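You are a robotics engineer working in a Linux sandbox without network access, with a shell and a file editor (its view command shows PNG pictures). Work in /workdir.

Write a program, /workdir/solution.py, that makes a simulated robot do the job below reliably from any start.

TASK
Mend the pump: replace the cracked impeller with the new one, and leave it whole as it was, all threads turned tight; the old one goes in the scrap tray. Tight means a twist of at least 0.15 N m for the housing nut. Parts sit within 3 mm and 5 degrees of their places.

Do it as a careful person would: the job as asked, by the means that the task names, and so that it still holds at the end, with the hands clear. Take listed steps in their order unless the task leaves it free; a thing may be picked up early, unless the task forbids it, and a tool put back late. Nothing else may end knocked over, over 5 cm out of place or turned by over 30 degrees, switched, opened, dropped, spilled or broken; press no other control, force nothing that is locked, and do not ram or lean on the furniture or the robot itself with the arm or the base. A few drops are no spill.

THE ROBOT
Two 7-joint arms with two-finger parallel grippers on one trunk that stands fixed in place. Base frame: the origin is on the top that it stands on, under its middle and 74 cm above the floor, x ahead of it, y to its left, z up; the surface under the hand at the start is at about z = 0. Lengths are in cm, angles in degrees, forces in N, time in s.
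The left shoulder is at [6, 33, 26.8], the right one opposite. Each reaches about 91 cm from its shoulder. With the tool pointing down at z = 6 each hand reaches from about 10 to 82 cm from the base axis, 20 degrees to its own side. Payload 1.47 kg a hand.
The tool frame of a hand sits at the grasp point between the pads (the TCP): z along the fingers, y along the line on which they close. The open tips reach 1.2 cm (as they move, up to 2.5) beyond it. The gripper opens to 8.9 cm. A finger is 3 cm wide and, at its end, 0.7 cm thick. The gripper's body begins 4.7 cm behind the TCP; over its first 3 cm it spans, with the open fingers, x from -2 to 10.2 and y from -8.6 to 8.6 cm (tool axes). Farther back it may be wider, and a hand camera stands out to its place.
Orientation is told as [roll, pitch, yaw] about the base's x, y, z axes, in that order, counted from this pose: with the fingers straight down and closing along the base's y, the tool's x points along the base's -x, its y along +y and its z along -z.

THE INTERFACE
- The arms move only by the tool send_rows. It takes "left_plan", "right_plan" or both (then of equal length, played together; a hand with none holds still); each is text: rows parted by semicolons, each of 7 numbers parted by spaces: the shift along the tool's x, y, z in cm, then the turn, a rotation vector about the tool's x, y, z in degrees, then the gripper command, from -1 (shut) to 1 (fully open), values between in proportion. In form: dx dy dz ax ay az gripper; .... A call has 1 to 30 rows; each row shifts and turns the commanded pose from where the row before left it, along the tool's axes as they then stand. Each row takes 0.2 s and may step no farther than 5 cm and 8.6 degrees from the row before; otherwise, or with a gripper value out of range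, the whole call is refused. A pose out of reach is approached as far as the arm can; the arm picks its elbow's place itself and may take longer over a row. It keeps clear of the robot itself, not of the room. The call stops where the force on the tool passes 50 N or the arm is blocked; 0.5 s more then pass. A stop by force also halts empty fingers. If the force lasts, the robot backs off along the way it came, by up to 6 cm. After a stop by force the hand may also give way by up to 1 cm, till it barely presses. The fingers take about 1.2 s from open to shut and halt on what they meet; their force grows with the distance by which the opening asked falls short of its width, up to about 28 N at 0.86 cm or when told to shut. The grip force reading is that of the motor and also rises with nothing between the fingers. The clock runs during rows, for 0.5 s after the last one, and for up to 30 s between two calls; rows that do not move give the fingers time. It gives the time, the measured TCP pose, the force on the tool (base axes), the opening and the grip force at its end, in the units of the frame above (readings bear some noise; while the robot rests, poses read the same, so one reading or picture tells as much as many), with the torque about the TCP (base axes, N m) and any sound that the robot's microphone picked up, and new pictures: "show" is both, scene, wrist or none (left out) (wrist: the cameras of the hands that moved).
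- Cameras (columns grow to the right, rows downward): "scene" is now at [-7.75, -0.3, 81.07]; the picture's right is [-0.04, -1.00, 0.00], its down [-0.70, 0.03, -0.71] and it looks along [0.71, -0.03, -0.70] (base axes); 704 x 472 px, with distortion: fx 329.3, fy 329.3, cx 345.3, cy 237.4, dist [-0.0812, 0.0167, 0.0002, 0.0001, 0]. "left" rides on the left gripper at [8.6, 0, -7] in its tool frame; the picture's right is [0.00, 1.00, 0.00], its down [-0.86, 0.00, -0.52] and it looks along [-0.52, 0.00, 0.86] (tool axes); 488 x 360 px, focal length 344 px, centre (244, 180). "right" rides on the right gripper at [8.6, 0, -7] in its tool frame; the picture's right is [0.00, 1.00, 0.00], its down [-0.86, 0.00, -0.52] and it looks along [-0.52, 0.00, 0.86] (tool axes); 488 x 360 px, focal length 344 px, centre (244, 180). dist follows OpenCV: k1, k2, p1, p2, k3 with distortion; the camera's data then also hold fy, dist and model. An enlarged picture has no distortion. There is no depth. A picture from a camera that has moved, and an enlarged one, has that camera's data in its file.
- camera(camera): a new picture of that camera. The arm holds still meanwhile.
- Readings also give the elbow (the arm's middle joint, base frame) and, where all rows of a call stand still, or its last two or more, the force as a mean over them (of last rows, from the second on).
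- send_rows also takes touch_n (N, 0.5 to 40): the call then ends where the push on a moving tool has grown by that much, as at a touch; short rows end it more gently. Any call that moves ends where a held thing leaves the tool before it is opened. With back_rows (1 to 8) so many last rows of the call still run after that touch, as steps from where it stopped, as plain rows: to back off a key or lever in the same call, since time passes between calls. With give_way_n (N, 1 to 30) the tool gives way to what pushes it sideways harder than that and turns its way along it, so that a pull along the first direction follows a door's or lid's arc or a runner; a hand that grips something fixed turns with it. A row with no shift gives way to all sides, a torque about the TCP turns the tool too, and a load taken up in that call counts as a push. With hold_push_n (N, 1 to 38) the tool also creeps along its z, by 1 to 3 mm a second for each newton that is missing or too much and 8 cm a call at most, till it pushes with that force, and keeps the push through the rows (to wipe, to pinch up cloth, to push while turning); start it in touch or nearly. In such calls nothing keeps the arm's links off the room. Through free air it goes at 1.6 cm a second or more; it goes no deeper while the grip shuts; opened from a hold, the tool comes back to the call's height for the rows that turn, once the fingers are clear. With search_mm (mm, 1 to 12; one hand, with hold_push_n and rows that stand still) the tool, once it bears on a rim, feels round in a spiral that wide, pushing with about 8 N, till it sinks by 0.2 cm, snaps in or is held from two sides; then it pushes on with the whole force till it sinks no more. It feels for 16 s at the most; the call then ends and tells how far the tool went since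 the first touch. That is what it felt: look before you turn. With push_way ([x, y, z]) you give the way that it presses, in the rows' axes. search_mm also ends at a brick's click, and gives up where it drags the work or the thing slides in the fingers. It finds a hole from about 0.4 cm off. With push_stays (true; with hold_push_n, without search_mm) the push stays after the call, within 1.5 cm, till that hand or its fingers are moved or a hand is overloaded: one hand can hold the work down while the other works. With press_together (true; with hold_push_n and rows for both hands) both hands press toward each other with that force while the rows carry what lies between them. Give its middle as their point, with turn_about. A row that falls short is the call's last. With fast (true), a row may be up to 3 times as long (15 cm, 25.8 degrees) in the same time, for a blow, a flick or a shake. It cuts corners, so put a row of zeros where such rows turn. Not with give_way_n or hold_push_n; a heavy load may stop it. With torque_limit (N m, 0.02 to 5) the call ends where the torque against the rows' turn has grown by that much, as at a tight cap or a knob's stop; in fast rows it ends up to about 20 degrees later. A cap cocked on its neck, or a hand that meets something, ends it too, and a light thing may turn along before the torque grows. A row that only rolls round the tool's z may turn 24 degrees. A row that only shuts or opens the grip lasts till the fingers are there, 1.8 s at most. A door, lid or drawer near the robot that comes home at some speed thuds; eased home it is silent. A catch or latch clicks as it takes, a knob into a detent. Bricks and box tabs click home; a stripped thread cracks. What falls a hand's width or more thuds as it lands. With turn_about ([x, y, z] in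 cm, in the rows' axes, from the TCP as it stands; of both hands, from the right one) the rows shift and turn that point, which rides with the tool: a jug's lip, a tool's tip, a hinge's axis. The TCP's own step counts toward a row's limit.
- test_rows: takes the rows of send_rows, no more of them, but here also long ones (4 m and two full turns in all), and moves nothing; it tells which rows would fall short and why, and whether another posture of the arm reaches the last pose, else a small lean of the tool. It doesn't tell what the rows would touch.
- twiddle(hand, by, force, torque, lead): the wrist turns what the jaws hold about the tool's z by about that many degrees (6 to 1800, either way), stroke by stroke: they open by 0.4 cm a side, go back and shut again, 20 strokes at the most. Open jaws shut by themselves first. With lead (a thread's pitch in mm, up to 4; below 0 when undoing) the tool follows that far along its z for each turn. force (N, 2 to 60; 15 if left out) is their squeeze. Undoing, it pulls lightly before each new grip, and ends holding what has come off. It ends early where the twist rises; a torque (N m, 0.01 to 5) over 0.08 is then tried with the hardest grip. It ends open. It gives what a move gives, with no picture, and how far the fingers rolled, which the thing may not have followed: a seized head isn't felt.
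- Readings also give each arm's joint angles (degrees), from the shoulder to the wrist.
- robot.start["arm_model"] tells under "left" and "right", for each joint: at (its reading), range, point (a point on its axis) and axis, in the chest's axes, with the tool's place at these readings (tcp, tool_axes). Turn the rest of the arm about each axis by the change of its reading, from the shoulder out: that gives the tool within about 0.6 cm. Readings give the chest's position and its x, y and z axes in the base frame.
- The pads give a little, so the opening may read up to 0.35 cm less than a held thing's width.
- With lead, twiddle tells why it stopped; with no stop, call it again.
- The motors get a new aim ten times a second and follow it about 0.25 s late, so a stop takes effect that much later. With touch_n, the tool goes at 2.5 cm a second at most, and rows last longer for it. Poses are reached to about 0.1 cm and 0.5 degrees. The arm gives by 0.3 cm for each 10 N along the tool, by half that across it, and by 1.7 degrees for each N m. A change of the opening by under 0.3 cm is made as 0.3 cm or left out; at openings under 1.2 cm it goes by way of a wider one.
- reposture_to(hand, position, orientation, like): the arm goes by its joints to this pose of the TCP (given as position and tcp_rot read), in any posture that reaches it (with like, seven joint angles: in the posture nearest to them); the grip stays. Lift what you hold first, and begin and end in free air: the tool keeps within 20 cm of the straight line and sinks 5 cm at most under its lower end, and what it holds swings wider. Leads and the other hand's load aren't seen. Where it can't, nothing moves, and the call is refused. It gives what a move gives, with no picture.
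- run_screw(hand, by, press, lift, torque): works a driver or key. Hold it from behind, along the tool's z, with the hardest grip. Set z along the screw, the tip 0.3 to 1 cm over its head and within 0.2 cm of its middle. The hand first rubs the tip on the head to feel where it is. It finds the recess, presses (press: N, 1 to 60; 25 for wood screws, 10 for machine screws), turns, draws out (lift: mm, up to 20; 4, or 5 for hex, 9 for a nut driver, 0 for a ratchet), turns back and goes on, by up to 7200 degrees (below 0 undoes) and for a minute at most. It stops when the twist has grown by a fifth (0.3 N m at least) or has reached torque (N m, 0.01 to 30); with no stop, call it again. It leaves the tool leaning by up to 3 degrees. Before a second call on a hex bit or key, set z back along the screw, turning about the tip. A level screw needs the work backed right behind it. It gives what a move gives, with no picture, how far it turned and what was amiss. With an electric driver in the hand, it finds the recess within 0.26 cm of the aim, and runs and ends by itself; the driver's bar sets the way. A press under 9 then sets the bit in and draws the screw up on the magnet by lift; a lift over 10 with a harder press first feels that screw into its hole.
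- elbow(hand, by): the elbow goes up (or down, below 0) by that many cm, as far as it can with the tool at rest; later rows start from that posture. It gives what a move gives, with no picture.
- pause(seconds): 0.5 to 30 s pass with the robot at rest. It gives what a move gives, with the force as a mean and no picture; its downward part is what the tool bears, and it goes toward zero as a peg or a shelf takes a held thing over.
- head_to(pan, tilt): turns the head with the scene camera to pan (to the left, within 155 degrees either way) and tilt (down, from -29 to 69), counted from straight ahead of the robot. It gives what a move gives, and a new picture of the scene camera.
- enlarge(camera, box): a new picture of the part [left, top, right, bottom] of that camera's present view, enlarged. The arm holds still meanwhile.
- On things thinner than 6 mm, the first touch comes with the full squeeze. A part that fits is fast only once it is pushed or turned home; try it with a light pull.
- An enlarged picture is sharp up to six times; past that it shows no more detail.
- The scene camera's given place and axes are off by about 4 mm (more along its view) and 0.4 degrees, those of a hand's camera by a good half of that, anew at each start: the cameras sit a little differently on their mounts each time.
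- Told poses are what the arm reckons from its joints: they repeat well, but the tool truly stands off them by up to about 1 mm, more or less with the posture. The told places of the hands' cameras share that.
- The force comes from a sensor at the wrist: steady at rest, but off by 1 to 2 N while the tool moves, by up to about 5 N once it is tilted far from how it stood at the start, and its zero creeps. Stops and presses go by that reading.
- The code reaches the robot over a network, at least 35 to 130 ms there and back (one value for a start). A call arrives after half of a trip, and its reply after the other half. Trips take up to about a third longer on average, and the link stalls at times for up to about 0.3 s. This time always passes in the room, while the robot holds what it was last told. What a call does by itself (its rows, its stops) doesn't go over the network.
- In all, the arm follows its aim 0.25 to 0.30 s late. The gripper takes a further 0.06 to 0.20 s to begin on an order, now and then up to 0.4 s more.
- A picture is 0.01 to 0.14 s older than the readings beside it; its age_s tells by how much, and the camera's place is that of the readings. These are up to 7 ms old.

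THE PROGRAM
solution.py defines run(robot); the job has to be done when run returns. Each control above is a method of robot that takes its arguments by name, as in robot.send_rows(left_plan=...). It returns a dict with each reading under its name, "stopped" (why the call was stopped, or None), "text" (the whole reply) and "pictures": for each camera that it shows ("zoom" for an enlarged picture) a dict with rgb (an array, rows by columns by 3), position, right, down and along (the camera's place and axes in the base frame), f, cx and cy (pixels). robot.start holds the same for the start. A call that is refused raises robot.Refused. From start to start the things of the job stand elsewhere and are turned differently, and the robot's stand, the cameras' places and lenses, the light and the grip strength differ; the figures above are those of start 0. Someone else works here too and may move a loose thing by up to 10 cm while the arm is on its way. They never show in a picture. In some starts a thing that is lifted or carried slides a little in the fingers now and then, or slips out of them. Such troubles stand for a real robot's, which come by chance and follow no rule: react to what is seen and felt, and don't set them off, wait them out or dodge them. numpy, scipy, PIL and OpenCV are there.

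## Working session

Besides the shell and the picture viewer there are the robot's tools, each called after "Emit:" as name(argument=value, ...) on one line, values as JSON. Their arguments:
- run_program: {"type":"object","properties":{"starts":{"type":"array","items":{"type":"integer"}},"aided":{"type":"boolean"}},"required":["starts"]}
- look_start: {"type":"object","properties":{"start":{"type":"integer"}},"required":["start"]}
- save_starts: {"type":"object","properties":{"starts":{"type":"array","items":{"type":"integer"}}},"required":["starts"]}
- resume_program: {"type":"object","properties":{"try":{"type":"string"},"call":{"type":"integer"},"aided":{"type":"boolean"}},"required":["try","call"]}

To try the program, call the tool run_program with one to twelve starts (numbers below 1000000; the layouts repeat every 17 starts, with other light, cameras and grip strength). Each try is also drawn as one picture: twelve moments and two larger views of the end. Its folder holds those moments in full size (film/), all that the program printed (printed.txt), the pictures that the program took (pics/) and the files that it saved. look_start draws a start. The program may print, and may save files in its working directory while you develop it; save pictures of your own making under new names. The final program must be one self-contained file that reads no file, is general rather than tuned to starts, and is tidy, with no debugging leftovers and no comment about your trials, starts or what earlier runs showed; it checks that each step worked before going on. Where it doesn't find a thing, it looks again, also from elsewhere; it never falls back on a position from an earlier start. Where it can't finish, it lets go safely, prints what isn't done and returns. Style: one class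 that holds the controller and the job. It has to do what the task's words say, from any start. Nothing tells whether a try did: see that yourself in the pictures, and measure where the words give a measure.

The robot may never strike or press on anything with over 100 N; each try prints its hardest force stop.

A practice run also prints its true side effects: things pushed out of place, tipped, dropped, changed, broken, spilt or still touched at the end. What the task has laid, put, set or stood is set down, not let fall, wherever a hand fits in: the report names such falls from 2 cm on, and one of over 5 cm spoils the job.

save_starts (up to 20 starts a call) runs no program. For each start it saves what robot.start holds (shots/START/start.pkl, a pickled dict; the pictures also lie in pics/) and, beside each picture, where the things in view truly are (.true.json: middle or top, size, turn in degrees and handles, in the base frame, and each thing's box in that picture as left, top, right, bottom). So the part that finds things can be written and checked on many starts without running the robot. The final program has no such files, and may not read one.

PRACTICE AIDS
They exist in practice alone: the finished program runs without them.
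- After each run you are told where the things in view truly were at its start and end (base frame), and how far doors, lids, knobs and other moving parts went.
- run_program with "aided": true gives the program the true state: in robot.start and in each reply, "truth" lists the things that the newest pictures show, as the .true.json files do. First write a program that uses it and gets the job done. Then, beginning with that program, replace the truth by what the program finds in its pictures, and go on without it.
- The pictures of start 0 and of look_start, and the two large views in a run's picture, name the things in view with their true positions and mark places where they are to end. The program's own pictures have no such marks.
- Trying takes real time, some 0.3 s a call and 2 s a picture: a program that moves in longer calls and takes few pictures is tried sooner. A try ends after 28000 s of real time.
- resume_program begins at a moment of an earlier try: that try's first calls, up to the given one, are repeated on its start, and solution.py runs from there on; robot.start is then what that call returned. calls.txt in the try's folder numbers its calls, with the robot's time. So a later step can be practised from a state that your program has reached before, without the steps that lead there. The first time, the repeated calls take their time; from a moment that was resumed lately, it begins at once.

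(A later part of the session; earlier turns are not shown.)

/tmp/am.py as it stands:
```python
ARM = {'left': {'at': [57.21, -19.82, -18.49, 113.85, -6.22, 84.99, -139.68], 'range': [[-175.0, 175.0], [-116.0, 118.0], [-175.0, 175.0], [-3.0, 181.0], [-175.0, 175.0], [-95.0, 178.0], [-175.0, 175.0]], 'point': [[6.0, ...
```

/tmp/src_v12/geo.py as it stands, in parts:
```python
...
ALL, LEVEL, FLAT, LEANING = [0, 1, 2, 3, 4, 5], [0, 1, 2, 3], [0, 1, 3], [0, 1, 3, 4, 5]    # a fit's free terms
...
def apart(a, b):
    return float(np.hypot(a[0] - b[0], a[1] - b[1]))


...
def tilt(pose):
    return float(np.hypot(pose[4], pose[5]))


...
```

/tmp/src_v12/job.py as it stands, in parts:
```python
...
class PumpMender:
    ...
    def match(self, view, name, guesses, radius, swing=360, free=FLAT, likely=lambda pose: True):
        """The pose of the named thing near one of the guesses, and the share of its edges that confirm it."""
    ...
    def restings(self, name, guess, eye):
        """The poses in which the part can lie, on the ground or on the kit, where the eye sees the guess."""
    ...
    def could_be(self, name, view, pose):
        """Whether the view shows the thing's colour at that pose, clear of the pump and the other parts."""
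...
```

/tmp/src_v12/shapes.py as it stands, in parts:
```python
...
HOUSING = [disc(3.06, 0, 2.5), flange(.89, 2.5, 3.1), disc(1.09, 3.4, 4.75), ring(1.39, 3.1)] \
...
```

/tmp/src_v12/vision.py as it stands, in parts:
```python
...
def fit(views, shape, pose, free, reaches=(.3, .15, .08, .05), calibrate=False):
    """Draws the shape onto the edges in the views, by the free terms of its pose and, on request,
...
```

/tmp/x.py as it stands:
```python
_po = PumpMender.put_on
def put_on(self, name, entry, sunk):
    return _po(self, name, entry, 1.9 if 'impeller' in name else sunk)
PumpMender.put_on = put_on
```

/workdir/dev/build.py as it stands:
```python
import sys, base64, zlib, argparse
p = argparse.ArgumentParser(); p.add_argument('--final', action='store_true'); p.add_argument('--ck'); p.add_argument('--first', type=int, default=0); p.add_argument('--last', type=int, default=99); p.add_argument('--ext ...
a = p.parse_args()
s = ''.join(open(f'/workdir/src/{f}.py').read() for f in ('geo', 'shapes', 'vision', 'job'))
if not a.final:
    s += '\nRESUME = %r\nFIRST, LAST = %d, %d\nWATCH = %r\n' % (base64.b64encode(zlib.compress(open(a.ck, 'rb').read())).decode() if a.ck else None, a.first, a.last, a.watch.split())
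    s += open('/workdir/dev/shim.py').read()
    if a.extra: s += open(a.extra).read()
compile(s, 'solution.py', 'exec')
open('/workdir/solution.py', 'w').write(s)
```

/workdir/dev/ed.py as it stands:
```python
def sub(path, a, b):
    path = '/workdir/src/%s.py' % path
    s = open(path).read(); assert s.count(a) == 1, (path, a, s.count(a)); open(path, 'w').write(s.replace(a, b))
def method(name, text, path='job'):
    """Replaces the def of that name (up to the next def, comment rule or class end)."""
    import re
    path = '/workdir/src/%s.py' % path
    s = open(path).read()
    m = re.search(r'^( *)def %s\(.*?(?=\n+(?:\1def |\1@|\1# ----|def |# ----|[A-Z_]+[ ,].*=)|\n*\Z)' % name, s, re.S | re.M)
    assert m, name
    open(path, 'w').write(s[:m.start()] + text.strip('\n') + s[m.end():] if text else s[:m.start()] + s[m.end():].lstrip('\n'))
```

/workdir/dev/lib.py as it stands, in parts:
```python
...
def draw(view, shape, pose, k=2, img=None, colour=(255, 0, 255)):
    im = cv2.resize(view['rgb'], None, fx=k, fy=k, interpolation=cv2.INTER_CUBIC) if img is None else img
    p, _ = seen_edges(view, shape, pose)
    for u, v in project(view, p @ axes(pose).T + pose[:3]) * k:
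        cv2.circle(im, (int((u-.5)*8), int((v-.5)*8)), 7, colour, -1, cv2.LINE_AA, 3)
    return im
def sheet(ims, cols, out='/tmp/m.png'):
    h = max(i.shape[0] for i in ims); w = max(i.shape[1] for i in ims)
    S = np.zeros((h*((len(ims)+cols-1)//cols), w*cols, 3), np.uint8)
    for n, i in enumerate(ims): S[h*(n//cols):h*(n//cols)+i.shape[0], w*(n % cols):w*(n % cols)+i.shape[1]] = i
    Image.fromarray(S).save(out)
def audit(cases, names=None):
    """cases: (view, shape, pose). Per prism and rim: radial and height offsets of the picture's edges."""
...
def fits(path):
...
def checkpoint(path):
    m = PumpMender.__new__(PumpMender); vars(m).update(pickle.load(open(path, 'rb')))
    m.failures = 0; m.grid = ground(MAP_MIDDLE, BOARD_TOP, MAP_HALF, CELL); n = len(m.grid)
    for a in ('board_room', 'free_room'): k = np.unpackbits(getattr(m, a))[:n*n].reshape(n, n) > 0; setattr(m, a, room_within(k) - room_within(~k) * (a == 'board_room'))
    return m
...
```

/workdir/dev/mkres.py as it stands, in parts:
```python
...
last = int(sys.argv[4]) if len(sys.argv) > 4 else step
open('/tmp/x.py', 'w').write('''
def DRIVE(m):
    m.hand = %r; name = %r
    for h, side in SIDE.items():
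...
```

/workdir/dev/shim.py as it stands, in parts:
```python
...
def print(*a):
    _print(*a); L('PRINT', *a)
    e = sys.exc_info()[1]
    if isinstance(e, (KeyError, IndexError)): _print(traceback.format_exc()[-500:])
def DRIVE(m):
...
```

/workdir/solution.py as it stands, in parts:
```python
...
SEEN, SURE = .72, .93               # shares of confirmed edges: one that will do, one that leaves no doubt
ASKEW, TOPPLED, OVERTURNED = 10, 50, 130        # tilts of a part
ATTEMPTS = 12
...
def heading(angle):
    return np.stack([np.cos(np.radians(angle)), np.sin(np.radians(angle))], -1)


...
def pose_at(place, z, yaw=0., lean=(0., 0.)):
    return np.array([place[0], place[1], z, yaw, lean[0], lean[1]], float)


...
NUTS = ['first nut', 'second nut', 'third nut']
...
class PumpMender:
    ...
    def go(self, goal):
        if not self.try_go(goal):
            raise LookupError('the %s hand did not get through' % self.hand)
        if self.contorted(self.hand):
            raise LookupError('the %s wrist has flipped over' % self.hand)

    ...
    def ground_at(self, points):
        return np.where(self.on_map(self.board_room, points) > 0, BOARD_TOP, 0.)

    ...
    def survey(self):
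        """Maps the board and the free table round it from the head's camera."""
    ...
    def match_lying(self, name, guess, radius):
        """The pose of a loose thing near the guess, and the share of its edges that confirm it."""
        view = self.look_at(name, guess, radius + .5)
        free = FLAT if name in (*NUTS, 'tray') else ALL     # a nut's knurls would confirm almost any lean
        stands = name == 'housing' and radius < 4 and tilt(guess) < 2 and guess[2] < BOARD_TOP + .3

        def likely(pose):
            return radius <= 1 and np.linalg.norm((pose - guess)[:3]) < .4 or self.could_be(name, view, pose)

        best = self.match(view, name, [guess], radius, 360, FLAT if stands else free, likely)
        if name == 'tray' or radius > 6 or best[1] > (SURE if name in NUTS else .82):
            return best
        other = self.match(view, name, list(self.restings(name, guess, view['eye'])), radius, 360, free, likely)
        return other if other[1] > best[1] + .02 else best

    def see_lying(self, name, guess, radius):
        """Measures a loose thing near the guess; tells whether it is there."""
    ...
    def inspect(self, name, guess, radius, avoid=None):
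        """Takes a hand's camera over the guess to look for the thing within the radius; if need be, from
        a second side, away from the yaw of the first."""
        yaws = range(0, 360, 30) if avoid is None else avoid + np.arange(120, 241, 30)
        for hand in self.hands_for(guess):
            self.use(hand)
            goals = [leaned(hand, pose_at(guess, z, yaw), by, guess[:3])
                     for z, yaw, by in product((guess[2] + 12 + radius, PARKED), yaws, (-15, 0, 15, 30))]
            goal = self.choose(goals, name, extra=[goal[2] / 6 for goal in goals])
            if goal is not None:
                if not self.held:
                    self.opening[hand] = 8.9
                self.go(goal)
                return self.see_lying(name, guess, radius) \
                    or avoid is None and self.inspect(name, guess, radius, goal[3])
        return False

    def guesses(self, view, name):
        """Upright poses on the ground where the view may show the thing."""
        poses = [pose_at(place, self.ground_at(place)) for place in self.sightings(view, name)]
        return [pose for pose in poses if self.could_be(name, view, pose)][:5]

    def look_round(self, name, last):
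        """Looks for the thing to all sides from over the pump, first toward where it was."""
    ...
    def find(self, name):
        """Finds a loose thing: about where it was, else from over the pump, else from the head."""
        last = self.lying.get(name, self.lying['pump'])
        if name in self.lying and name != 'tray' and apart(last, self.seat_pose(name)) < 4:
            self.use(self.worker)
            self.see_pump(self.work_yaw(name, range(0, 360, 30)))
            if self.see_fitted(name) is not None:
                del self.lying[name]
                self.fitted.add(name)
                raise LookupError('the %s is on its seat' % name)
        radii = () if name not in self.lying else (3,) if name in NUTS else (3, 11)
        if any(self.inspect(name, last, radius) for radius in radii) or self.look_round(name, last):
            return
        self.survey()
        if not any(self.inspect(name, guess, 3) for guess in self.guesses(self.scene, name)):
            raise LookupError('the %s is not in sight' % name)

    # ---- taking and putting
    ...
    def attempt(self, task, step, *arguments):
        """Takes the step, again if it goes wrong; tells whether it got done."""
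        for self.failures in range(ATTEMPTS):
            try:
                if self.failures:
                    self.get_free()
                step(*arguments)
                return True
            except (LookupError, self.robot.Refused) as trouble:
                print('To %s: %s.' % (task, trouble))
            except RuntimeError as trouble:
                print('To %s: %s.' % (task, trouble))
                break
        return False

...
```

View /tmp/m.png

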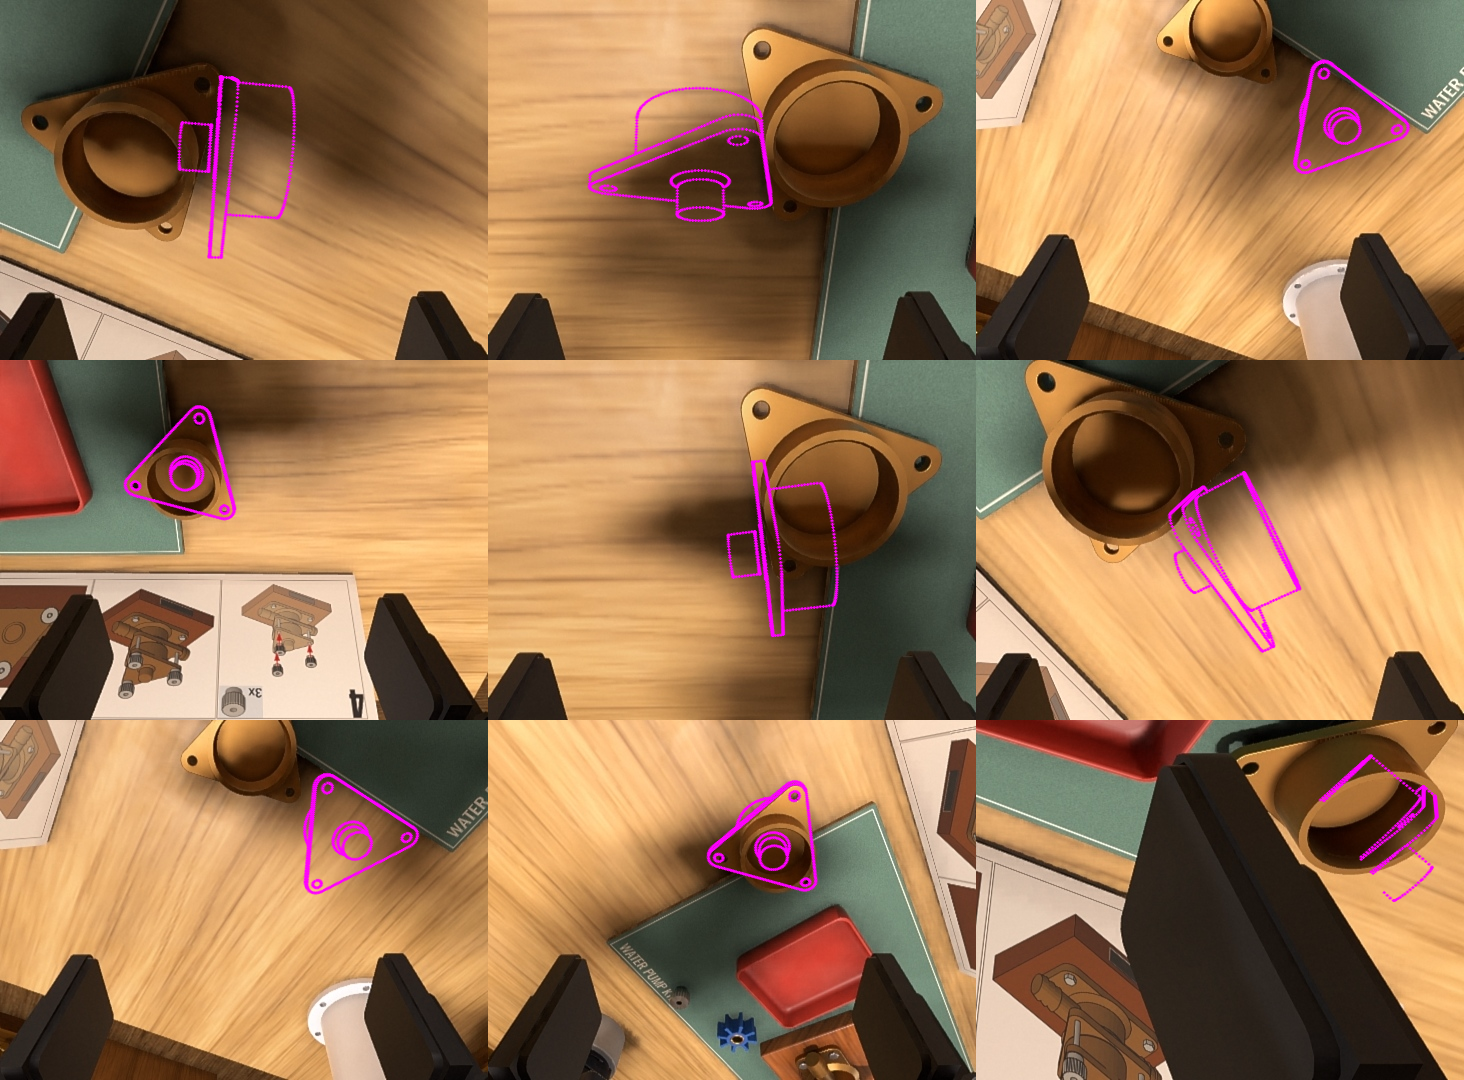

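```bash
cd /workdir && cat > /tmp/p.py <<'E'
exec(open('dev/lib.py').read())
from multiprocessing import Pool
F=[d for d in fits('runs/058_start326') if d['name']=='housing' and d['radius']==11]
m=checkpoint('runs/058_start326/ck04.pkl')
def job(k):
    d=F[k]; m.lying=d['lying']; m.fitted=d['fitted']; v=d['view']; t=time.time()
    p,q=m.match(v,'housing',list(m.restings('housing',d['guess'],v['eye'])),11,360,ALL,lambda p:m.could_be('housing',v,p))
    return d['n'],int(d['hand'][3]),d['pose'][:2],round(d['q'],2),p,round(q,2),round(time.time()-t)
for r in Pool(6).map(job,range(len(F))): print(*r)
E
nproc; OMP_NUM_THREADS=1 python3 /tmp/p.py; ls runs/058_start326/pics | grep scene | head
```

```text
2
25 120 [21.314 13.832] 0.25 [  33.972   11.954    4.293  129.444 -155.094  -75.88 ] 0.57 49
26 0 [34.318 12.115] 0.55 [  33.885   12.193    4.787   74.525 -179.579    3.56 ] 0.82 50
49 119 [23.745 14.146] 0.34 [  33.994   11.98     4.272  137.102 -149.866  -86.18 ] 0.58 51
50 239 [34.107 13.147] 0.41 [  33.864   12.244    4.83  -101.264    1.789 -179.586] 0.84 50
69 30 [34.143 12.217] 0.6 [  33.881   12.187    4.84   157.74  -136.617 -116.149] 0.81 51
70 150 [22.247 14.058] 0.24 [  34.01    11.887    4.468  137.052 -152.007  -85.169] 0.47 50
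91 239 [33.573 12.104] 0.42 [  33.879   12.249    4.866 -174.569 -105.858 -145.384] 0.88 44
92 119 [20.589 14.23 ] 0.36 [  33.916   11.936    4.274  110.067 -166.001  -48.6  ] 0.5 44
115 29 [34.07  12.236] 0.61 [  33.909   12.185    4.817  106.581 -173.595  -45.371] 0.78 43
116 149 [21.951 14.229] 0.19 [  33.872   11.905    4.276  101.328 -168.857  -35.658] 0.55 44
141 269 [33.803 13.041] 0.37 [  33.87    12.213    4.824   58.375 -177.024   29.479] 0.86 43
142 149 [21.977 13.881] 0.25 [  33.892   11.877    4.354   97.897 -169.867  -31.349] 0.52 44
165 59 [34.096 12.172] 0.58 [ 34.451  11.625   0.788 280.578 -15.437 -19.322] 0.49 46
166 179 [33.531 11.989] 0.61 [  33.854   12.212    4.637  297.246   61.143 -168.225] 0.89 46
181 60 [34.096 12.119] 0.59 [  33.892   12.046    4.666   57.48  -174.714   30.313] 0.54 46
182 180 [33.521 11.957] 0.61 [  33.842   12.22     4.699  289.163   49.008 -172.125] 0.87 46
209 179 [33.535 11.971] 0.6 [  33.854   12.213    4.717  298.605   63.072 -167.434] 0.85 46
210 60 [34.177 12.096] 0.56 [ 34.377  11.706   0.507 280.971 -13.285 -17.033] 0.54 46
225 60 [34.039 12.223] 0.58 [ 34.389  11.69    0.087 280.38  -12.007 -14.644] 0.52 33
226 180 [33.511 11.916] 0.62 [  33.858   12.21     4.695  304.255   71.28  -164.044] 0.88 33
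247 240 [33.286 12.857] 0.38 [  33.873   12.24     4.853 -178.091 -110.069 -142.067] 0.84 32
248 120 [24.987 14.307] 0.26 [  33.814   11.889    4.377   75.231 -172.707    3.931] 0.61 32
000_scene.json
000_scene.png
008_scene.json
008_scene.png
351_scene.json
351_scene.png
421_scene.json
421_scene.png
477_scene.json
477_scene.png
```

```bash
cd /workdir && cat > /tmp/p.py <<'E'
exec(open('dev/lib.py').read())
F=[d for d in fits('runs/058_start326') if d['name']=='housing' and d['radius'] in (3,11) and d['count']==1 and apart(d['guess'],(32,17))<2]
p0=np.array([33.879,12.249,4.8,-174.569,-105.858,-145.384]); ims=[]; C=[]
for d in F[:16]:
    p,q,_=fit([d['view']],HOUSING,p0,ALL); print(d['n'],d['radius'],int(d['hand'][3]),p[:3],round(tilt(p)),round(q,2))
    if d['radius']==3: ims.append(draw(d['view'],HOUSING,p,2)[:560]); C.append((d['view'],HOUSING,p))
audit(C)
sheet(ims[:4],2)
E
OMP_NUM_THREADS=1 python3 /tmp/p.py
```

```text
21 3 30 [33.897 12.206  4.854] 180 0.89
23 3 179 [33.885 12.226  4.775] 179 0.92
25 11 120 [33.862 12.238  4.778] 179 0.85
26 11 0 [33.878 12.198  4.803] 180 0.82
45 3 179 [33.875 12.231  4.773] 179 0.91
47 3 60 [33.89  12.222  4.814] 179 0.91
49 11 119 [33.848 12.254  4.754] 180 0.88
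50 11 239 [33.864 12.245  4.833] 180 0.85
65 3 119 [33.888 12.231  4.824] 179 0.91
67 3 0 [33.878 12.197  4.801] 180 0.93
69 11 30 [33.877 12.187  4.848] 179 0.81
70 11 150 [33.9   12.237  4.813] 179 0.79
87 3 270 [33.875 12.205  4.821] 180 0.97
89 3 120 [33.884 12.234  4.809] 179 0.94
91 11 239 [33.878 12.247  4.863] 180 0.88
92 11 119 [33.878 12.228  4.776] 179 0.81
(0, 'top') 298 dr 0.005 dz -0.022 inl 0.95 w 0.69
(0, 'bot') 968 dr -0.002 dz 0.004 inl 0.94 w 0.68
(0, 'sil') 192 dr -0.004 dz 0.000 inl 0.78 w 0.69
(1, 'top') 447 dr -0.035 dz 0.081 inl 0.80 w 0.75
(1, 'bot') 1073 dr -0.005 dz 0.007 inl 0.80 w 0.71
(1, 'sil') 33 dr -0.002 dz 0.000 inl 0.88 w 0.72
(7, 'bot') 73 dr -0.010 dz 0.049 inl 0.97 w 0.89
(8, 'bot') 120 dr -0.022 dz 0.096 inl 0.93 w 0.74
(9, 'bot') 113 dr 0.002 dz 0.029 inl 0.82 w 0.88
(10, 'bot') 862 dr 0.016 dz -0.000 inl 0.90 w 0.79
```

View /tmp/m.png

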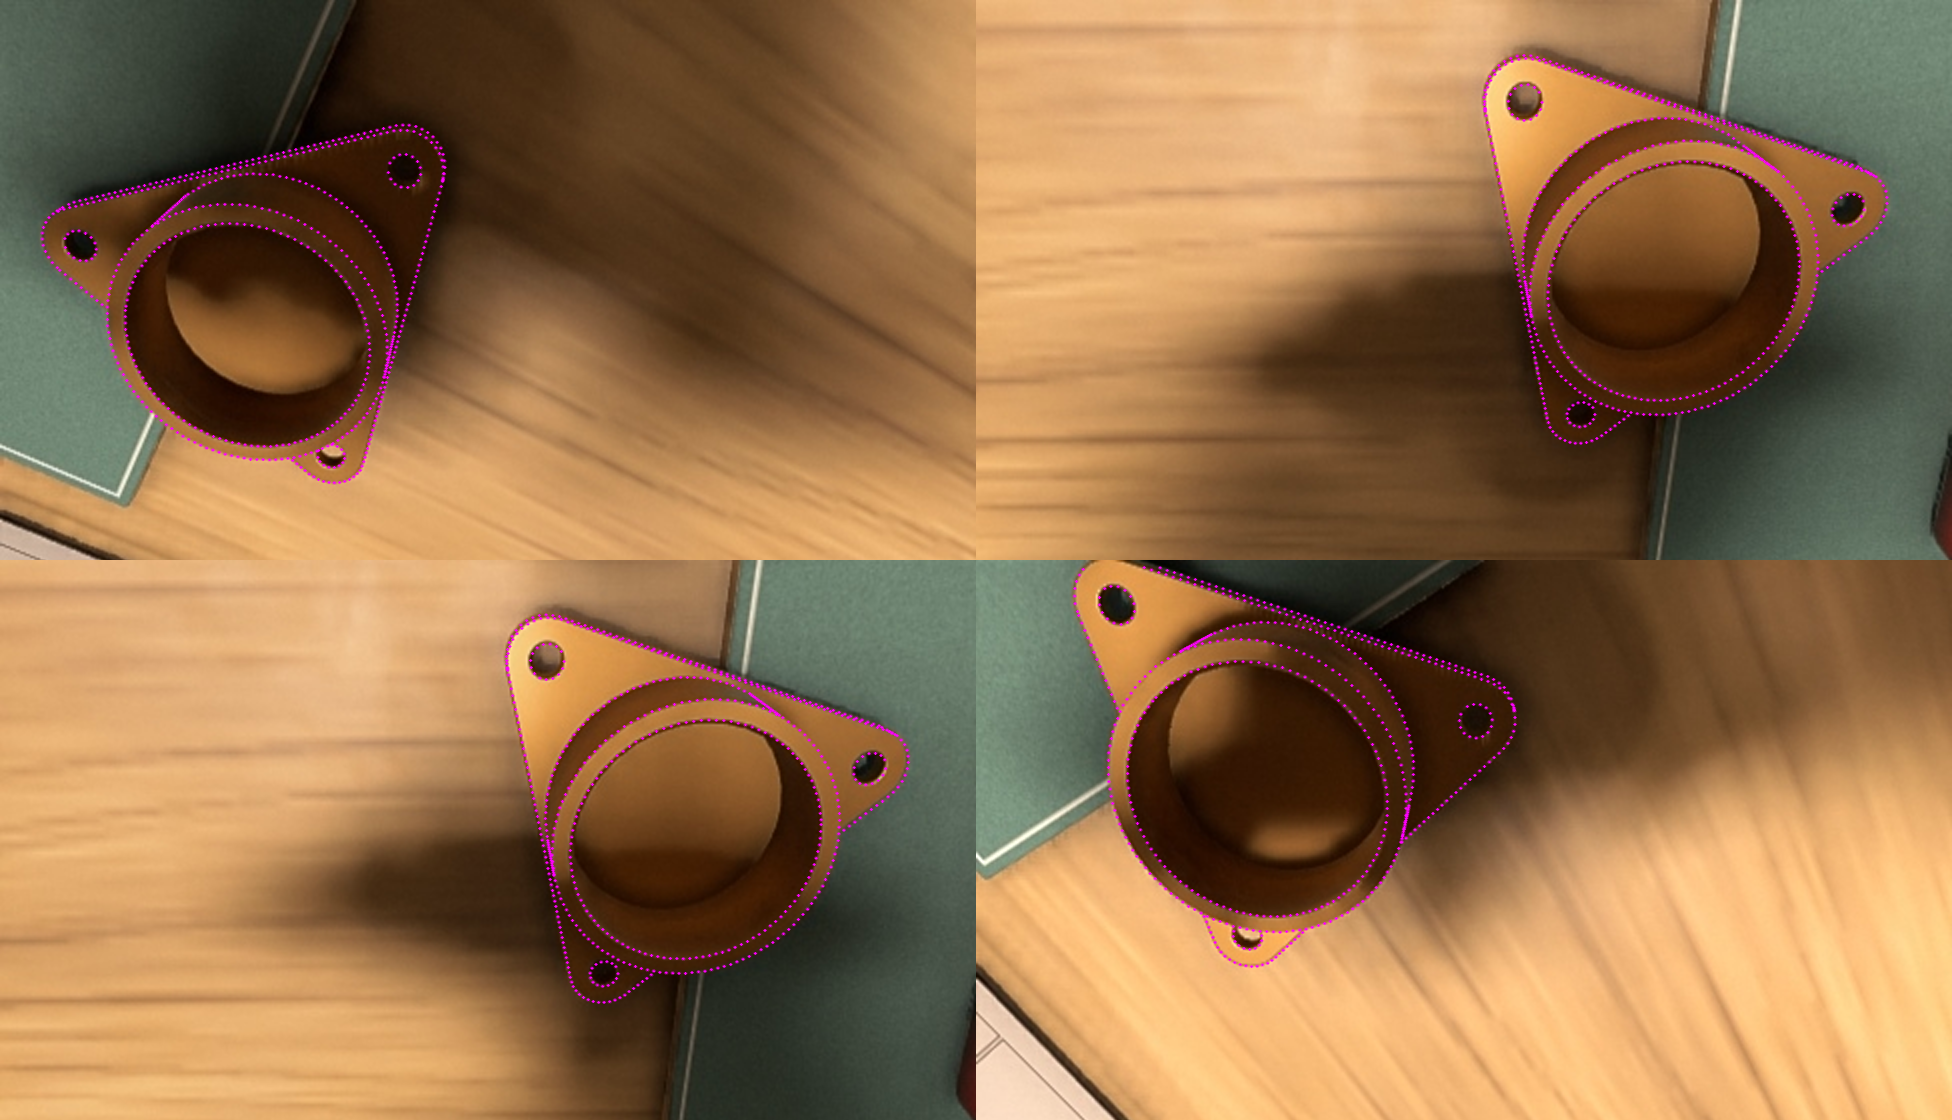

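```bash
cd /workdir && python3 - <<'E'
exec(open('dev/ed.py').read())
sub('geo', """ASKEW, TOPPLED""", """CLOSE, WIDE = 3, 11                 # how far round a guess a thing is looked for
ASKEW, TOPPLED""")
sub('job', "if name == 'tray' or radius > 6 or best[1]", "if name == 'tray' or best[1]")
sub('job', """                self.go(goal)
                return self.see_lying(name, guess, radius) \\
                    or avoid is None and self.inspect(name, guess, radius, goal[3])
""", """                self.go(goal)
                if radius > CLOSE:
                    lead, quality = self.match_lying(name, guess, radius)
                    found = quality > .45 and self.inspect(name, lead, CLOSE)
                else:
                    found = self.see_lying(name, guess, radius)
                return found or avoid is None and self.inspect(name, guess, radius, goal[3])
""")
sub('job', """        radii = () if name not in self.lying else (3,) if name in NUTS else (3, 11)
        if any(self.inspect(name, last, radius) for radius in radii) or self.look_round(name, last):
            return
        self.survey()
        if not any(self.inspect(name, guess, 3) for guess in self.guesses(self.scene, name)):
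            raise LookupError('the %s is not in sight' % name)
""", """        radii = () if name not in self.lying else (CLOSE,) if name in NUTS else (CLOSE, WIDE)
        if any(self.inspect(name, last, radius) for radius in radii) or self.look_round(name, last):
            return
        self.survey()
        if any(self.inspect(name, guess, CLOSE) for guess in self.guesses(self.scene, name)):
            return
        afield = last[:2] + 1.3 * WIDE * heading(100 * self.failures)
        if not self.inspect(name, pose_at(afield, self.ground_at(afield)), WIDE):
            raise LookupError('the %s is not in sight' % name)
""")
sub('job', '"""Finds a loose thing: about where it was, else from over the pump, else from the head."""',
 '"""Finds a loose thing: about where it was, from over the pump, from the head, or else farther afield."""')
E
awk 'length>120 {print FILENAME": "FNR}' src/*.py; cat /tmp/am.py | head -c 300; python3 - <<'E'
s=open('/workdir/dev/mkres.py').read()
if 'am.py' not in s:
    s=s.replace("open('/tmp/x.py', 'w').write('''\ndef DRIVE(m):\n","open('/tmp/x.py', 'w').write(open('/tmp/am.py').read() + '''\ndef DRIVE(m):\n    m.robot.start.setdefault('arm_model', ARM)\n")
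    open('/workdir/dev/mkres.py','w').write(s)
E
python3 dev/mkres.py 058_start326 housing 0 13; tail -22 solution.py | cut -c1-150
```

```text
ARM = {'left': {'at': [57.21, -19.82, -18.49, 113.85, -6.22, 84.99, -139.68], 'range': [[-175.0, 175.0], [-116.0, 118.0], [-175.0, 175.0], [-3.0, 181.0], [-175.0, 175.0], [-95.0, 178.0], [-175.0, 175.0]], 'point': [[6.0, 33.0, 0.0], [6.0, 33.0, 0.0], [0.62, 41.35, 27.57], [4.56, 38.32, 29.26], [31.6resume at call 257
        if k < FIRST: continue
        if k > LAST: break
        L('== step', k, step[0], 'call', _n[0], 'clock', m.state['clock']); _save(m, k)
        if not m.attempt(*step): print('GAVE UP', k); break
ARM = {'left': {'at': [57.21, -19.82, -18.49, 113.85, -6.22, 84.99, -139.68], 'range': [[-175.0, 175.0], [-116.0, 118.0], [-175.0, 175.0], [-3.0, 181.

def DRIVE(m):
    m.robot.start.setdefault('arm_model', ARM)
    m.hand = 'left'; name = 'housing'
    for h, side in SIDE.items():
        m.aim[h] = m.measured(h, middle_yaw(h, np.array(m.state[h + '_position'])) + side * m.state[h + '_joint angles'][6])
    m.opening[m.hand] = 0; m.fitted.discard(name); m.held = None
    pump, at = m.lying['pump'], m.pose
    m.lying[name] = pose_at(at, pump[2] + NUT_SEAT if apart(at, pump) < 5.5 else m.ground_at(at))
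    L('DROP'); first = []
    for k in range(4, 14):
        L('== step', k); _save(m, k)
        task, step, *args = m.steps()[k]
        def later(*a):
            if not first: first.append(1); raise LookupError('resumed')
            step(*a)
        if not m.attempt(task, later, *args): print('GAVE UP', k); break
```

Emit:
resume_program(try="058_start326", call=257)

```text
start 326: the program ran to its end; ended at 1345 s after 647 calls; force stops 0; side effects: none; picture: runs/059_start326/film.png
truly, at the start (base frame, cm): impeller middle [18.7, -7.6, 2.0], turned 93.0 degrees; pump housing middle [27.2, -20.0, 9.9], turned -90.0 degrees; housing nut middle [30.6, -20.0, 11.5], turned -90.0 degrees; housing nut middle [23.7, -16.0, 11.5], turned -90.0 degrees; housing nut middle [23.7, -24.0, 11.5], turned -90.0 degrees; scrap tray top [30.8, -2.4, 1.3], turned 5.0 degrees; water pump leaflet middle [55.2, 7.9, 13.3], turned -91.0 degrees; scrap tray middle [30.8, -2.4, 2.3], turned 5.0 degrees; striped t-shirt middle [56.8, -33.0, 3.9], its own corners (two of the hem, then the upper outer ends) [[64.9, -33.5, 0.6], [57.3, -35.3, 0.5], [55.2, -23.2, 0.5], [62.9, -40.3, 0.7]], the middle of its top edge [47.8, -27.7, 0.5], 17% lying open; white washing basket middle [57.7, -32.0, 4.5], turned -90.0 degrees; water pump body middle [26.0, -20.0, 6.4], turned -90.0 degrees; water pump kit board middle [28.0, -20.0, 0.5], turned -90.0 degrees
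truly, at the end (base frame, cm): pump housing middle [25.5, -20.8, 9.9], turned 150.0 degrees; housing nut middle [30.6, -19.9, 11.5], turned -85.0 degrees; housing nut middle [23.7, -15.9, 11.5], turned -91.0 degrees; housing nut middle [23.7, -23.8, 11.5], turned -2.0 degrees; cracked impeller middle [30.4, -2.4, 2.4], turned -150.0 degrees; scrap tray top [30.8, -2.4, 1.3], turned 5.0 degrees
To take off the housing: resumed.
To take off the housing: the left hand did not get through.
To fit the new impeller: the new impeller was missed by the fingers.
end 1345.1
```

```bash
cd /workdir && python3 dev/ev.py runs/058_start32[45789] runs/058_start33* | cut -c1-700; grep -h skew runs/058_*/log.txt; grep -B14 -A3 "missed by" runs/058_start324/log.txt | cut -c1-200
```

```text
058_start324 s5 c286 #24 tray r3 [0.  0.9] q0.74 | s5 c300 #27 old impeller r2 [1.2 0. ] q0.75 | s5 c300 #28 old impeller r2 [0.7 0.2] q0.98 | s6 c306 #29 pump r3 [ 0.1 -0.3] q0.63 | s6 c309 #30 pump r3 [0.1 0. ] q0.63 | s6 c312 #31 pump r3 [-0.   0.3] q0.70 | s6 c318 #33 pump r3 [-0.1 -0.1] q0.63 | s6 c321 #34 pump r3 [-0.1 -0.1] q0.65 | s6 c326 #35 new impeller r3 [0.2 1.3] q0.98 | s10 c695 the third nut was missed by the fingers. | s10 c700 #77 third nut r3 [ 0.1 -3.1] q0.32 | s10 c700 #78 third nut r3 [ 1.5 -0.9] q0.42 | s10 c705 #79 third nut r3 [-0.9 -2.5] q0.26 | s10 c705 #80 third nut r3 [ 0.5 -2.1] q0.45
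058_start325 s5 c298 #27 old impeller r2 [-0.1  0.2] q0.63 | s5 c298 #28 old impeller r2 [0.3 0.8] q0.99 | s6 c306 #29 new impeller r3.25 [-1.   0.9] q0.99
058_start327 s5 c286 #24 tray r3 [0.4 0. ] q0.64 | s5 c300 #27 old impeller r2 [1.3 0.2] q0.81 | s5 c300 #28 old impeller r2 [0.8 0.3] q0.99 | s6 c306 #29 pump r3 [-0.   0.2] q0.68 | s6 c309 #30 pump r3 [-0.1 -0.1] q0.65 | s6 c312 #31 pump r3 [-0.1 -0.2] q0.64 | s6 c315 #32 pump r3 [ 0.1 -0. ] q0.68 | s6 c318 #33 pump r3 [0.2 0. ] q0.69 | s6 c321 #34 pump r3 [0.  0.1] q0.62
058_start328 s4 c256 ['stopped in row 3 (left hand): the held thing left the tool; the commanded pose is now th | s4 c256 the housing slipped out of the fingers. | s5 c308 #27 tray r3 [0.6 0.8] q0.92 | s6 c348 #37 new impeller r3 [1.2 1.8] q1.00 | s8 c500 ['stopped in row 4 (left hand): the held thing left the tool; the commanded pose is now th | s8 c500 the first nut slipped out of the fingers. | s8 c505 #62 first nut r3 [-1.4 -1.4] q0.73 | s8 c505 #63 first nut r3 [ 0.2 -1. ] q0.97 | s8 c517 #65 held first nut [0. 0. 0.] q0.00 lean [ 22. -87.] | s8 c517 #66 held first nut [0. 0. 0.] q0.00 lean [ 22. -87.] | s8 c531 #67 first nut r3 [-0.7  0.7] q0.89 | s8 c531 #68 first nut r3 [-1.   1.6] q
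058_start329 s5 c289 #24 tray r3 [ 0.2 -0.7] q0.88 | s5 c289 #25 held old impeller [ 0.03 -0.03 -0.61] q0.99 lean [-0. -1.] | s7 c392 ['heard: thud', 'stopped in row 6 (left hand): the held thing left the tool; the commanded | s7 c392 the housing slipped out of the fingers. | s7 c397 #40 housing r3 [0.6 2.4] q0.86
058_start330 s5 c285 #24 tray r3 [ 1.4 -0.1] q0.83 | s5 c298 #27 old impeller r2 [0.  0.3] q0.69
058_start331 s5 c286 #24 tray r3 [-0.1 -0.4] q0.71 | s5 c300 #27 old impeller r2 [1.  0.3] q0.55 | s5 c300 #28 old impeller r2 [0.8 0.3] q0.98 | s6 c312 #31 pump r3 [0.1 0. ] q0.71
058_start332 s5 c279 #23 held old impeller [-0.19 -0.17 -0.18] q0.98 lean [ 0. -0.] | s5 c298 #28 old impeller r2 [0.4 0.8] q1.00
058_start333 
058_start334 s5 c300 #27 old impeller r2 [1.2 0.2] q0.76 | s5 c300 #28 old impeller r2 [0.8 0.3] q0.98
058_start335 s5 c287 #24 tray r3 [ 0.8 -0.1] q0.92 | s5 c300 #27 old impeller r2 [0.1 0.1] q0.69 | s5 c300 #28 old impeller r2 [0.5 0.7] q1.00
    mount [ 0.19  0.15 -0.37  0.05 -0.   -0.23] skew [-0.06 -0.15  0.  ]
    mount [ 0.2  -0.04  0.3   0.1   0.03 -0.12] skew [-0.1   0.03  0.  ]
    mount [0.18 0.09 0.06 0.02 0.02 0.01] skew [-0.02 -0.01  0.  ]
    mount [ 0.19  0.17 -0.17 -0.08  0.14  0.12] skew [-0.04  0.06  0.  ]
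    mount [ 0.17  0.18 -0.29  0.02 -0.08 -0.2 ] skew [-0.03  0.    0.  ]
    mount [ 0.17  0.3  -0.41 -0.14 -0.07  0.02] skew [ 0.09 -0.01  0.  ]
    mount [-0.18  0.06 -0.27  0.03  0.02  0.05] skew [0.12 0.12 0.  ]
    mount [ 0.23  0.07  0.22 -0.1   0.07 -0.27] skew [ 0.09 -0.01  0.  ]
    mount [-0.01 -0.19  0.07 -0.01 -0.05  0.04] skew [0.05 0.06 0.  ]
    mount [ 0.25 -0.15 -0.17 -0.05  0.1   0.18] skew [0.06 0.01 0.  ]
    mount [-0.04 -0.08 -0.22  0.12  0.03 -0.18] skew [ 0.06 -0.03  0.  ]
    mount [ 0.04 -0.05  0.18  0.05 -0.03 -0.03] skew [ 0.03 -0.07  0.  ]
    mount [-0.06  0.05  0.1   0.02  0.04 -0.07] skew [-0.19  0.04  0.  ]
    mount [-0.06  0.29 -0.39 -0.12  0.32  0.08] skew [ 0.01 -0.15  0.  ]
    mount [-0.29 -0.05  0.35  0.07  0.03 -0.07] skew [0.13 0.02 0.  ]
    mount [ 0.08  0.21 -0.27  0.23 -0.07 -0.03] skew [0.01 0.01 0.  ]
    mount [ 0.24 -0.1   0.11  0.12 -0.09 -0.09] skew [ 0.   -0.12  0.  ]
    mount [-0.01  0.04 -0.36  0.08 -0.2  -0.02] skew [-0.01  0.09  0.  ]
   681 send 1028.2 r [67.99, -12.93, 20.03] [-0.1, 0.0, -150.1] F [-0.1, 0.2, -0.7] Tz 0.02 w 8.84 j [ 51  55 -64  64  48  86 -33]   
   682 send 1030.8 r [67.98, -12.95, 15.92] [-0.1, 0.0, -150.1] F [0.1, 0.1, -0.4] Tz 0.02 w 8.84 j [ 52  56 -62  69  48  81 -34]  {'touch_n': 12} 
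    match 75 third nut r 3 [  68.08  -12.93    0.92 -117.79    0.      0.  ] q 0.97 moved [0.08 0.07 0.  ] 0.0s n 1
> choose third nut
    goal [  68.08  -12.93    4.02 -117.79    0.      0.  ] cost 0.0
   686 send 1034.6 r [68.08, -12.86, 20.03] [0.2, 0.0, -117.7] F [0.2, -0.2, -0.3] Tz 0.01 w 4.24 j [ 49  52 -59  64  43  84 -64]   
   687 send 1040.5 r [68.11, -12.94, 9.54] [0.2, 0.0, -117.8] F [0.1, 0.1, -0.3] Tz 0.02 w 4.24 j [ 52  59 -57  73  49  72 -68]  {'touch_n': 12} 
    match 76 third nut r 1 [  68.07  -12.94    0.92 -116.87    0.      0.  ] q 0.95 moved [-0.02 -0.01  0.  ] 0.0s n 1
   690 send 1042.3 r [68.08, -12.98, 8.06] [0.2, 0.0, -117.8] F [0.6, 0.1, -0.2] Tz 0.02 w 4.24 j [ 52  60 -56  74  49  71 -68]  {'touch_n': 12} 
   691 send 1044.4 r [68.05, -12.98, 4.33] [-0.2, -0.2, -117.9] F [0.2, -0.1, -0.3] Tz 0.01 w 4.24 j [ 51  62 -54  74  50  68 -68]  {'touch_n': 6} 
   692 send 1045.3 r [68.03, -12.98, 3.98] [-0.2, -0.2, -117.9] F [0.1, -0.3, -0.4] Tz 0.01 w 4.24 j [ 51  63 -53  74  50  67 -68]  {'touch_n': 6} 
   693 send 1046.7 r [68.04, -12.98, 4.01] [-0.2, -0.2, -117.9] F [0.2, -0.4, -0.5] Tz 0.02 w 0.0 j [ 51  63 -53  74  50  67 -68]   
   694 send 1048.3 r [68.04, -12.98, 4.01] [-0.2, -0.2, -117.9] F [0.0, -0.3, -0.4] Tz 0.0 w 4.16 j [ 51  63 -53  74  50  67 -68]   
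   695 send 1049.4 r [68.02, -12.99, 9.06] [-0.2, -0.2, -117.9] F [0.0, -0.2, -0.4] Tz 0.02 w 4.16 j [ 52  59 -56  73  48  72 -67]   
PRINT To screw the third nut tight: the third nut was missed by the fingers.
> put_on third nut 1.7 0.75
> pick_up third nut
> find third nut
```

```bash
cd /workdir; grep -B7 -A1 "did not get through" runs/059_start326/log.txt | cut -c1-260; grep -B6 -A12 "missed by" runs/059_start326/log.txt | cut -c1-200; cat > /tmp/p.py <<'E'
exec(open('dev/lib.py').read())
F=[d for d in fits('runs/059_start326') if d['name']=='housing' and d['q']>.8]
print([(d['n'],round(tilt(d['pose']))) for d in F])
k=np.linspace(0,len(F)-1,9).astype(int)
sheet([F[i]['view']['rgb'] for i in k],3)
E
python3 /tmp/p.py
```

```text
   18 send 486.9 l [33.88, 11.55, 19.98] [0.1, 0.3, 60.1] F [-0.1, 0.2, 0.2] Tz 0.0 w 8.87 j [ 77 -26 -37 142 -17  61 -68]   
    match 7 housing r 3 [  33.85   12.22    4.84   22.22 -159.29   83.19] q 0.90 moved [-0.08  0.62 -0.12] 0.4s n 1
> choose housing
    goal [ 32.76  12.56   4.7  162.46 -17.77 -57.36] cost 6.125
   test ['left hand would fall short: row 19, 20, 21, 22, 23, 24 (row 19: joint 4 at its end (1 is at the shoulder); short by 0.5 cm and 6.0 degrees; no clear posture reaches the last pose from here; it does wi']
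   test ['left hand would fall short: row 25, 26, 27, 28, 29, 30 (row 25: joint 4 at its end (1 is at the shoulder); short by 1.3 cm and 5.0 degrees; no clear posture reaches the last pose from here; it does wi']
   test ['left hand would fall short: row 21, 22, 23, 24, 25 (row 21: joint 4 at its end (1 is at the shoulder); short by 0.7 cm and 6.0 degrees; no clear posture reaches the last pose from here; it does with t']
PRINT To take off the housing: the left hand did not get through.
> pick_up housing
    match 19 new impeller r 1 [18.65 -7.59  0.85  2.94  0.07  0.27] q 1.00 moved [-0.03 -0.03  0.04] 0.2s n 1
   104 send 606.5 l [18.69, -7.62, 7.49] [-0.1, -0.2, -177.1] F [0.0, 0.2, 0.0] Tz 0.01 w 5.95 j [ 78   7  -5 137   1  36  75]  {'touch_n': 12} 
   105 send 608.9 l [18.56, -7.63, 4.16] [-0.2, -0.2, -177.2] F [-1.4, 0.0, 1.0] Tz -0.06 w 5.95 j [ 83  12 -10 138   4  31  72]  {'touch_n': 6} ['stopped in row 3 (left hand): TOUCH']
   106 send 609.9 l [18.69, -7.56, 4.34] [-0.3, -0.2, -177.0] F [0.0, 0.1, -0.1] Tz 0.0 w 5.95 j [ 83  11 -10 138   4  31  72]   
   107 send 610.8 l [18.65, -7.61, 4.36] [-0.3, -0.2, -177.1] F [0.1, 0.1, -0.1] Tz 0.01 w 5.95 j [ 83  11 -10 138   4  31  72]   
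   108 send 611.8 l [18.77, -7.55, 8.56] [-0.2, -0.2, -177.1] F [0.0, -0.1, -0.1] Tz 0.0 w 5.95 j [ 83   5 -11 137   2  38  74]   
PRINT To fit the new impeller: the new impeller was missed by the fingers.
> put_on new impeller 2.5 1.87
> pick_up new impeller
> find new impeller
> inspect new impeller 3
> choose new impeller
    goal [ 18.65  -7.59  15.85 120.     0.     0.  ] cost 0.0
   112 send 615.4 l [18.77, -7.63, 20.04] [-0.2, -0.1, 120.2] F [0.2, 0.1, -0.1] Tz 0.01 w 8.83 j [ 83  -6 -10 129  -2  58  14]   
   113 send 617.9 l [18.76, -7.61, 15.85] [-0.2, -0.2, 120.4] F [0.1, 0.2, 0.0] Tz 0.01 w 8.83 j [ 82  -3 -10 132  -1  51  14]  {'touch_n': 12} 
    match 20 new impeller r 3 [18.66 -7.57  0.82  2.98  0.06  0.23] q 0.99 moved [ 0.02  0.02 -0.03] 0.2s n 1
> draw_out new impeller
> choose new impeller
    goal [ 18.67  -7.57   3.47 227.98   0.06   0.23] cost 1.827
[(7, 180), (8, 179), (9, 180), (10, 180), (29, 86), (30, 86), (31, 86), (32, 86), (33, 0), (34, 0), (35, 1), (37, 1), (38, 0), (39, 0), (41, 0)]
```

View /tmp/m.png

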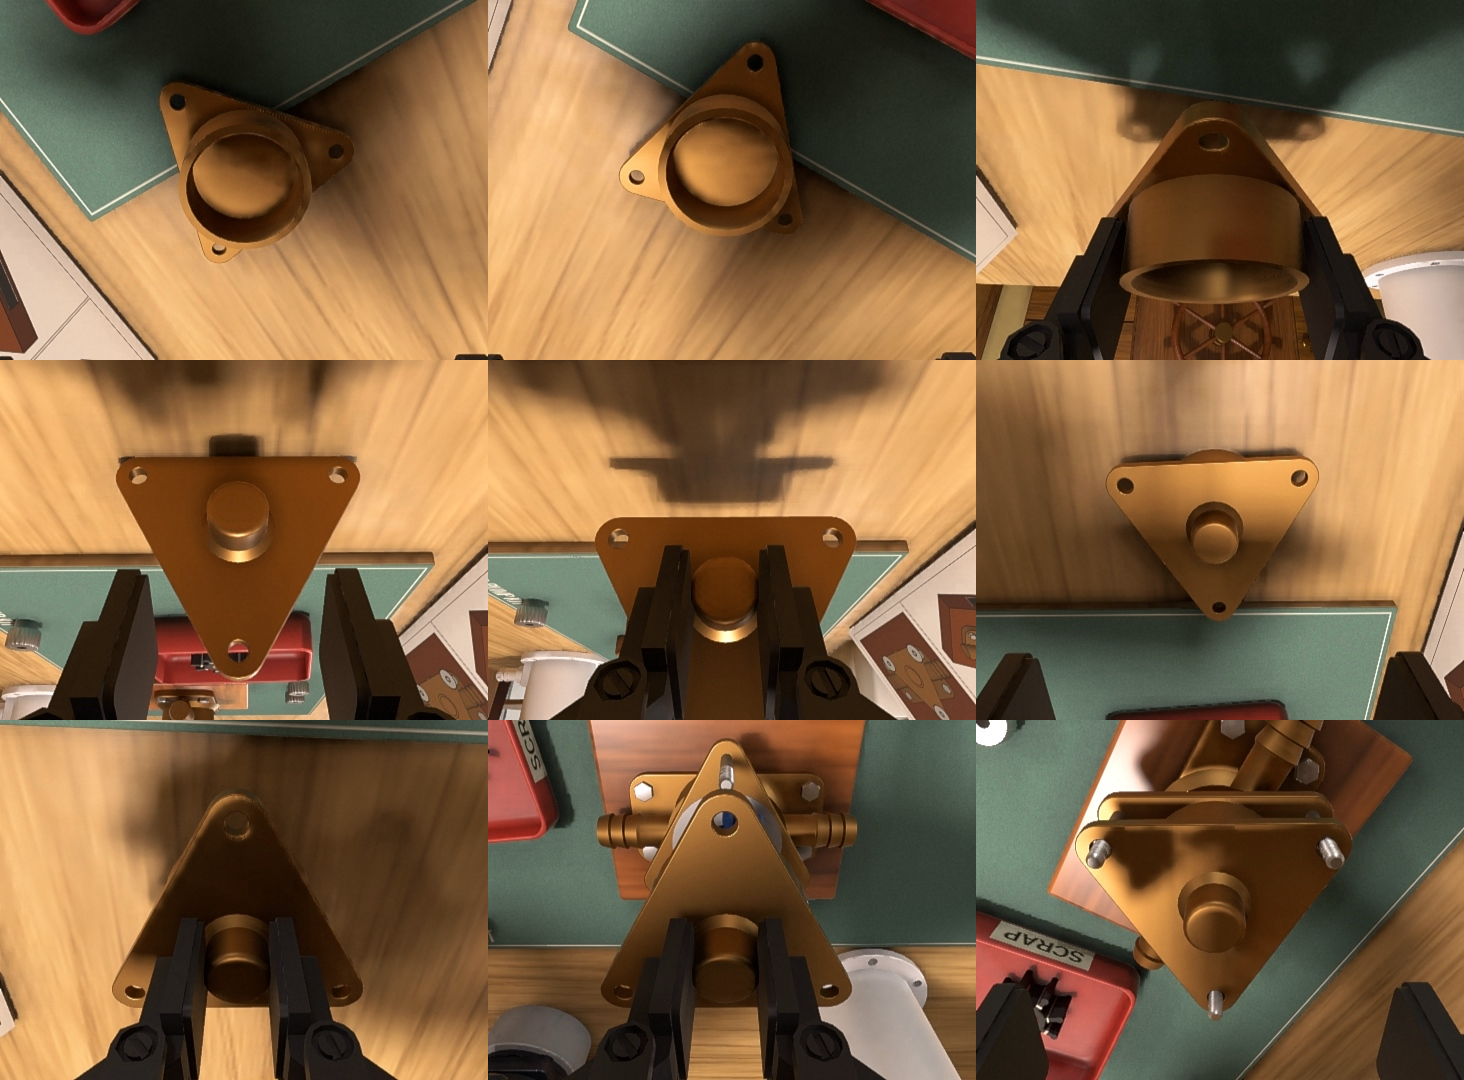

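```bash
cd /workdir && python3 - <<'E'
exec(open('dev/ed.py').read())
sub('job', "except (LookupError, self.robot.Refused) as trouble:", "except (LookupError, ValueError, cv2.error, self.robot.Refused) as trouble:")
s=open('dev/shim.py').read()
s=s.replace("if isinstance(e, (KeyError, IndexError)): _print","if isinstance(e, (KeyError, IndexError, ValueError, cv2.error)): _print")
open('dev/shim.py','w').write(s)
E
rm -rf /tmp/src_v13; cp -r src /tmp/src_v13 && python3 dev/build.py && tail -3 solution.py | cut -c1-100
```

```text
        if k > LAST: break
        L('== step', k, step[0], 'call', _n[0], 'clock', m.state['clock']); _save(m, k)
        if not m.attempt(*step): print('GAVE UP', k); break
```

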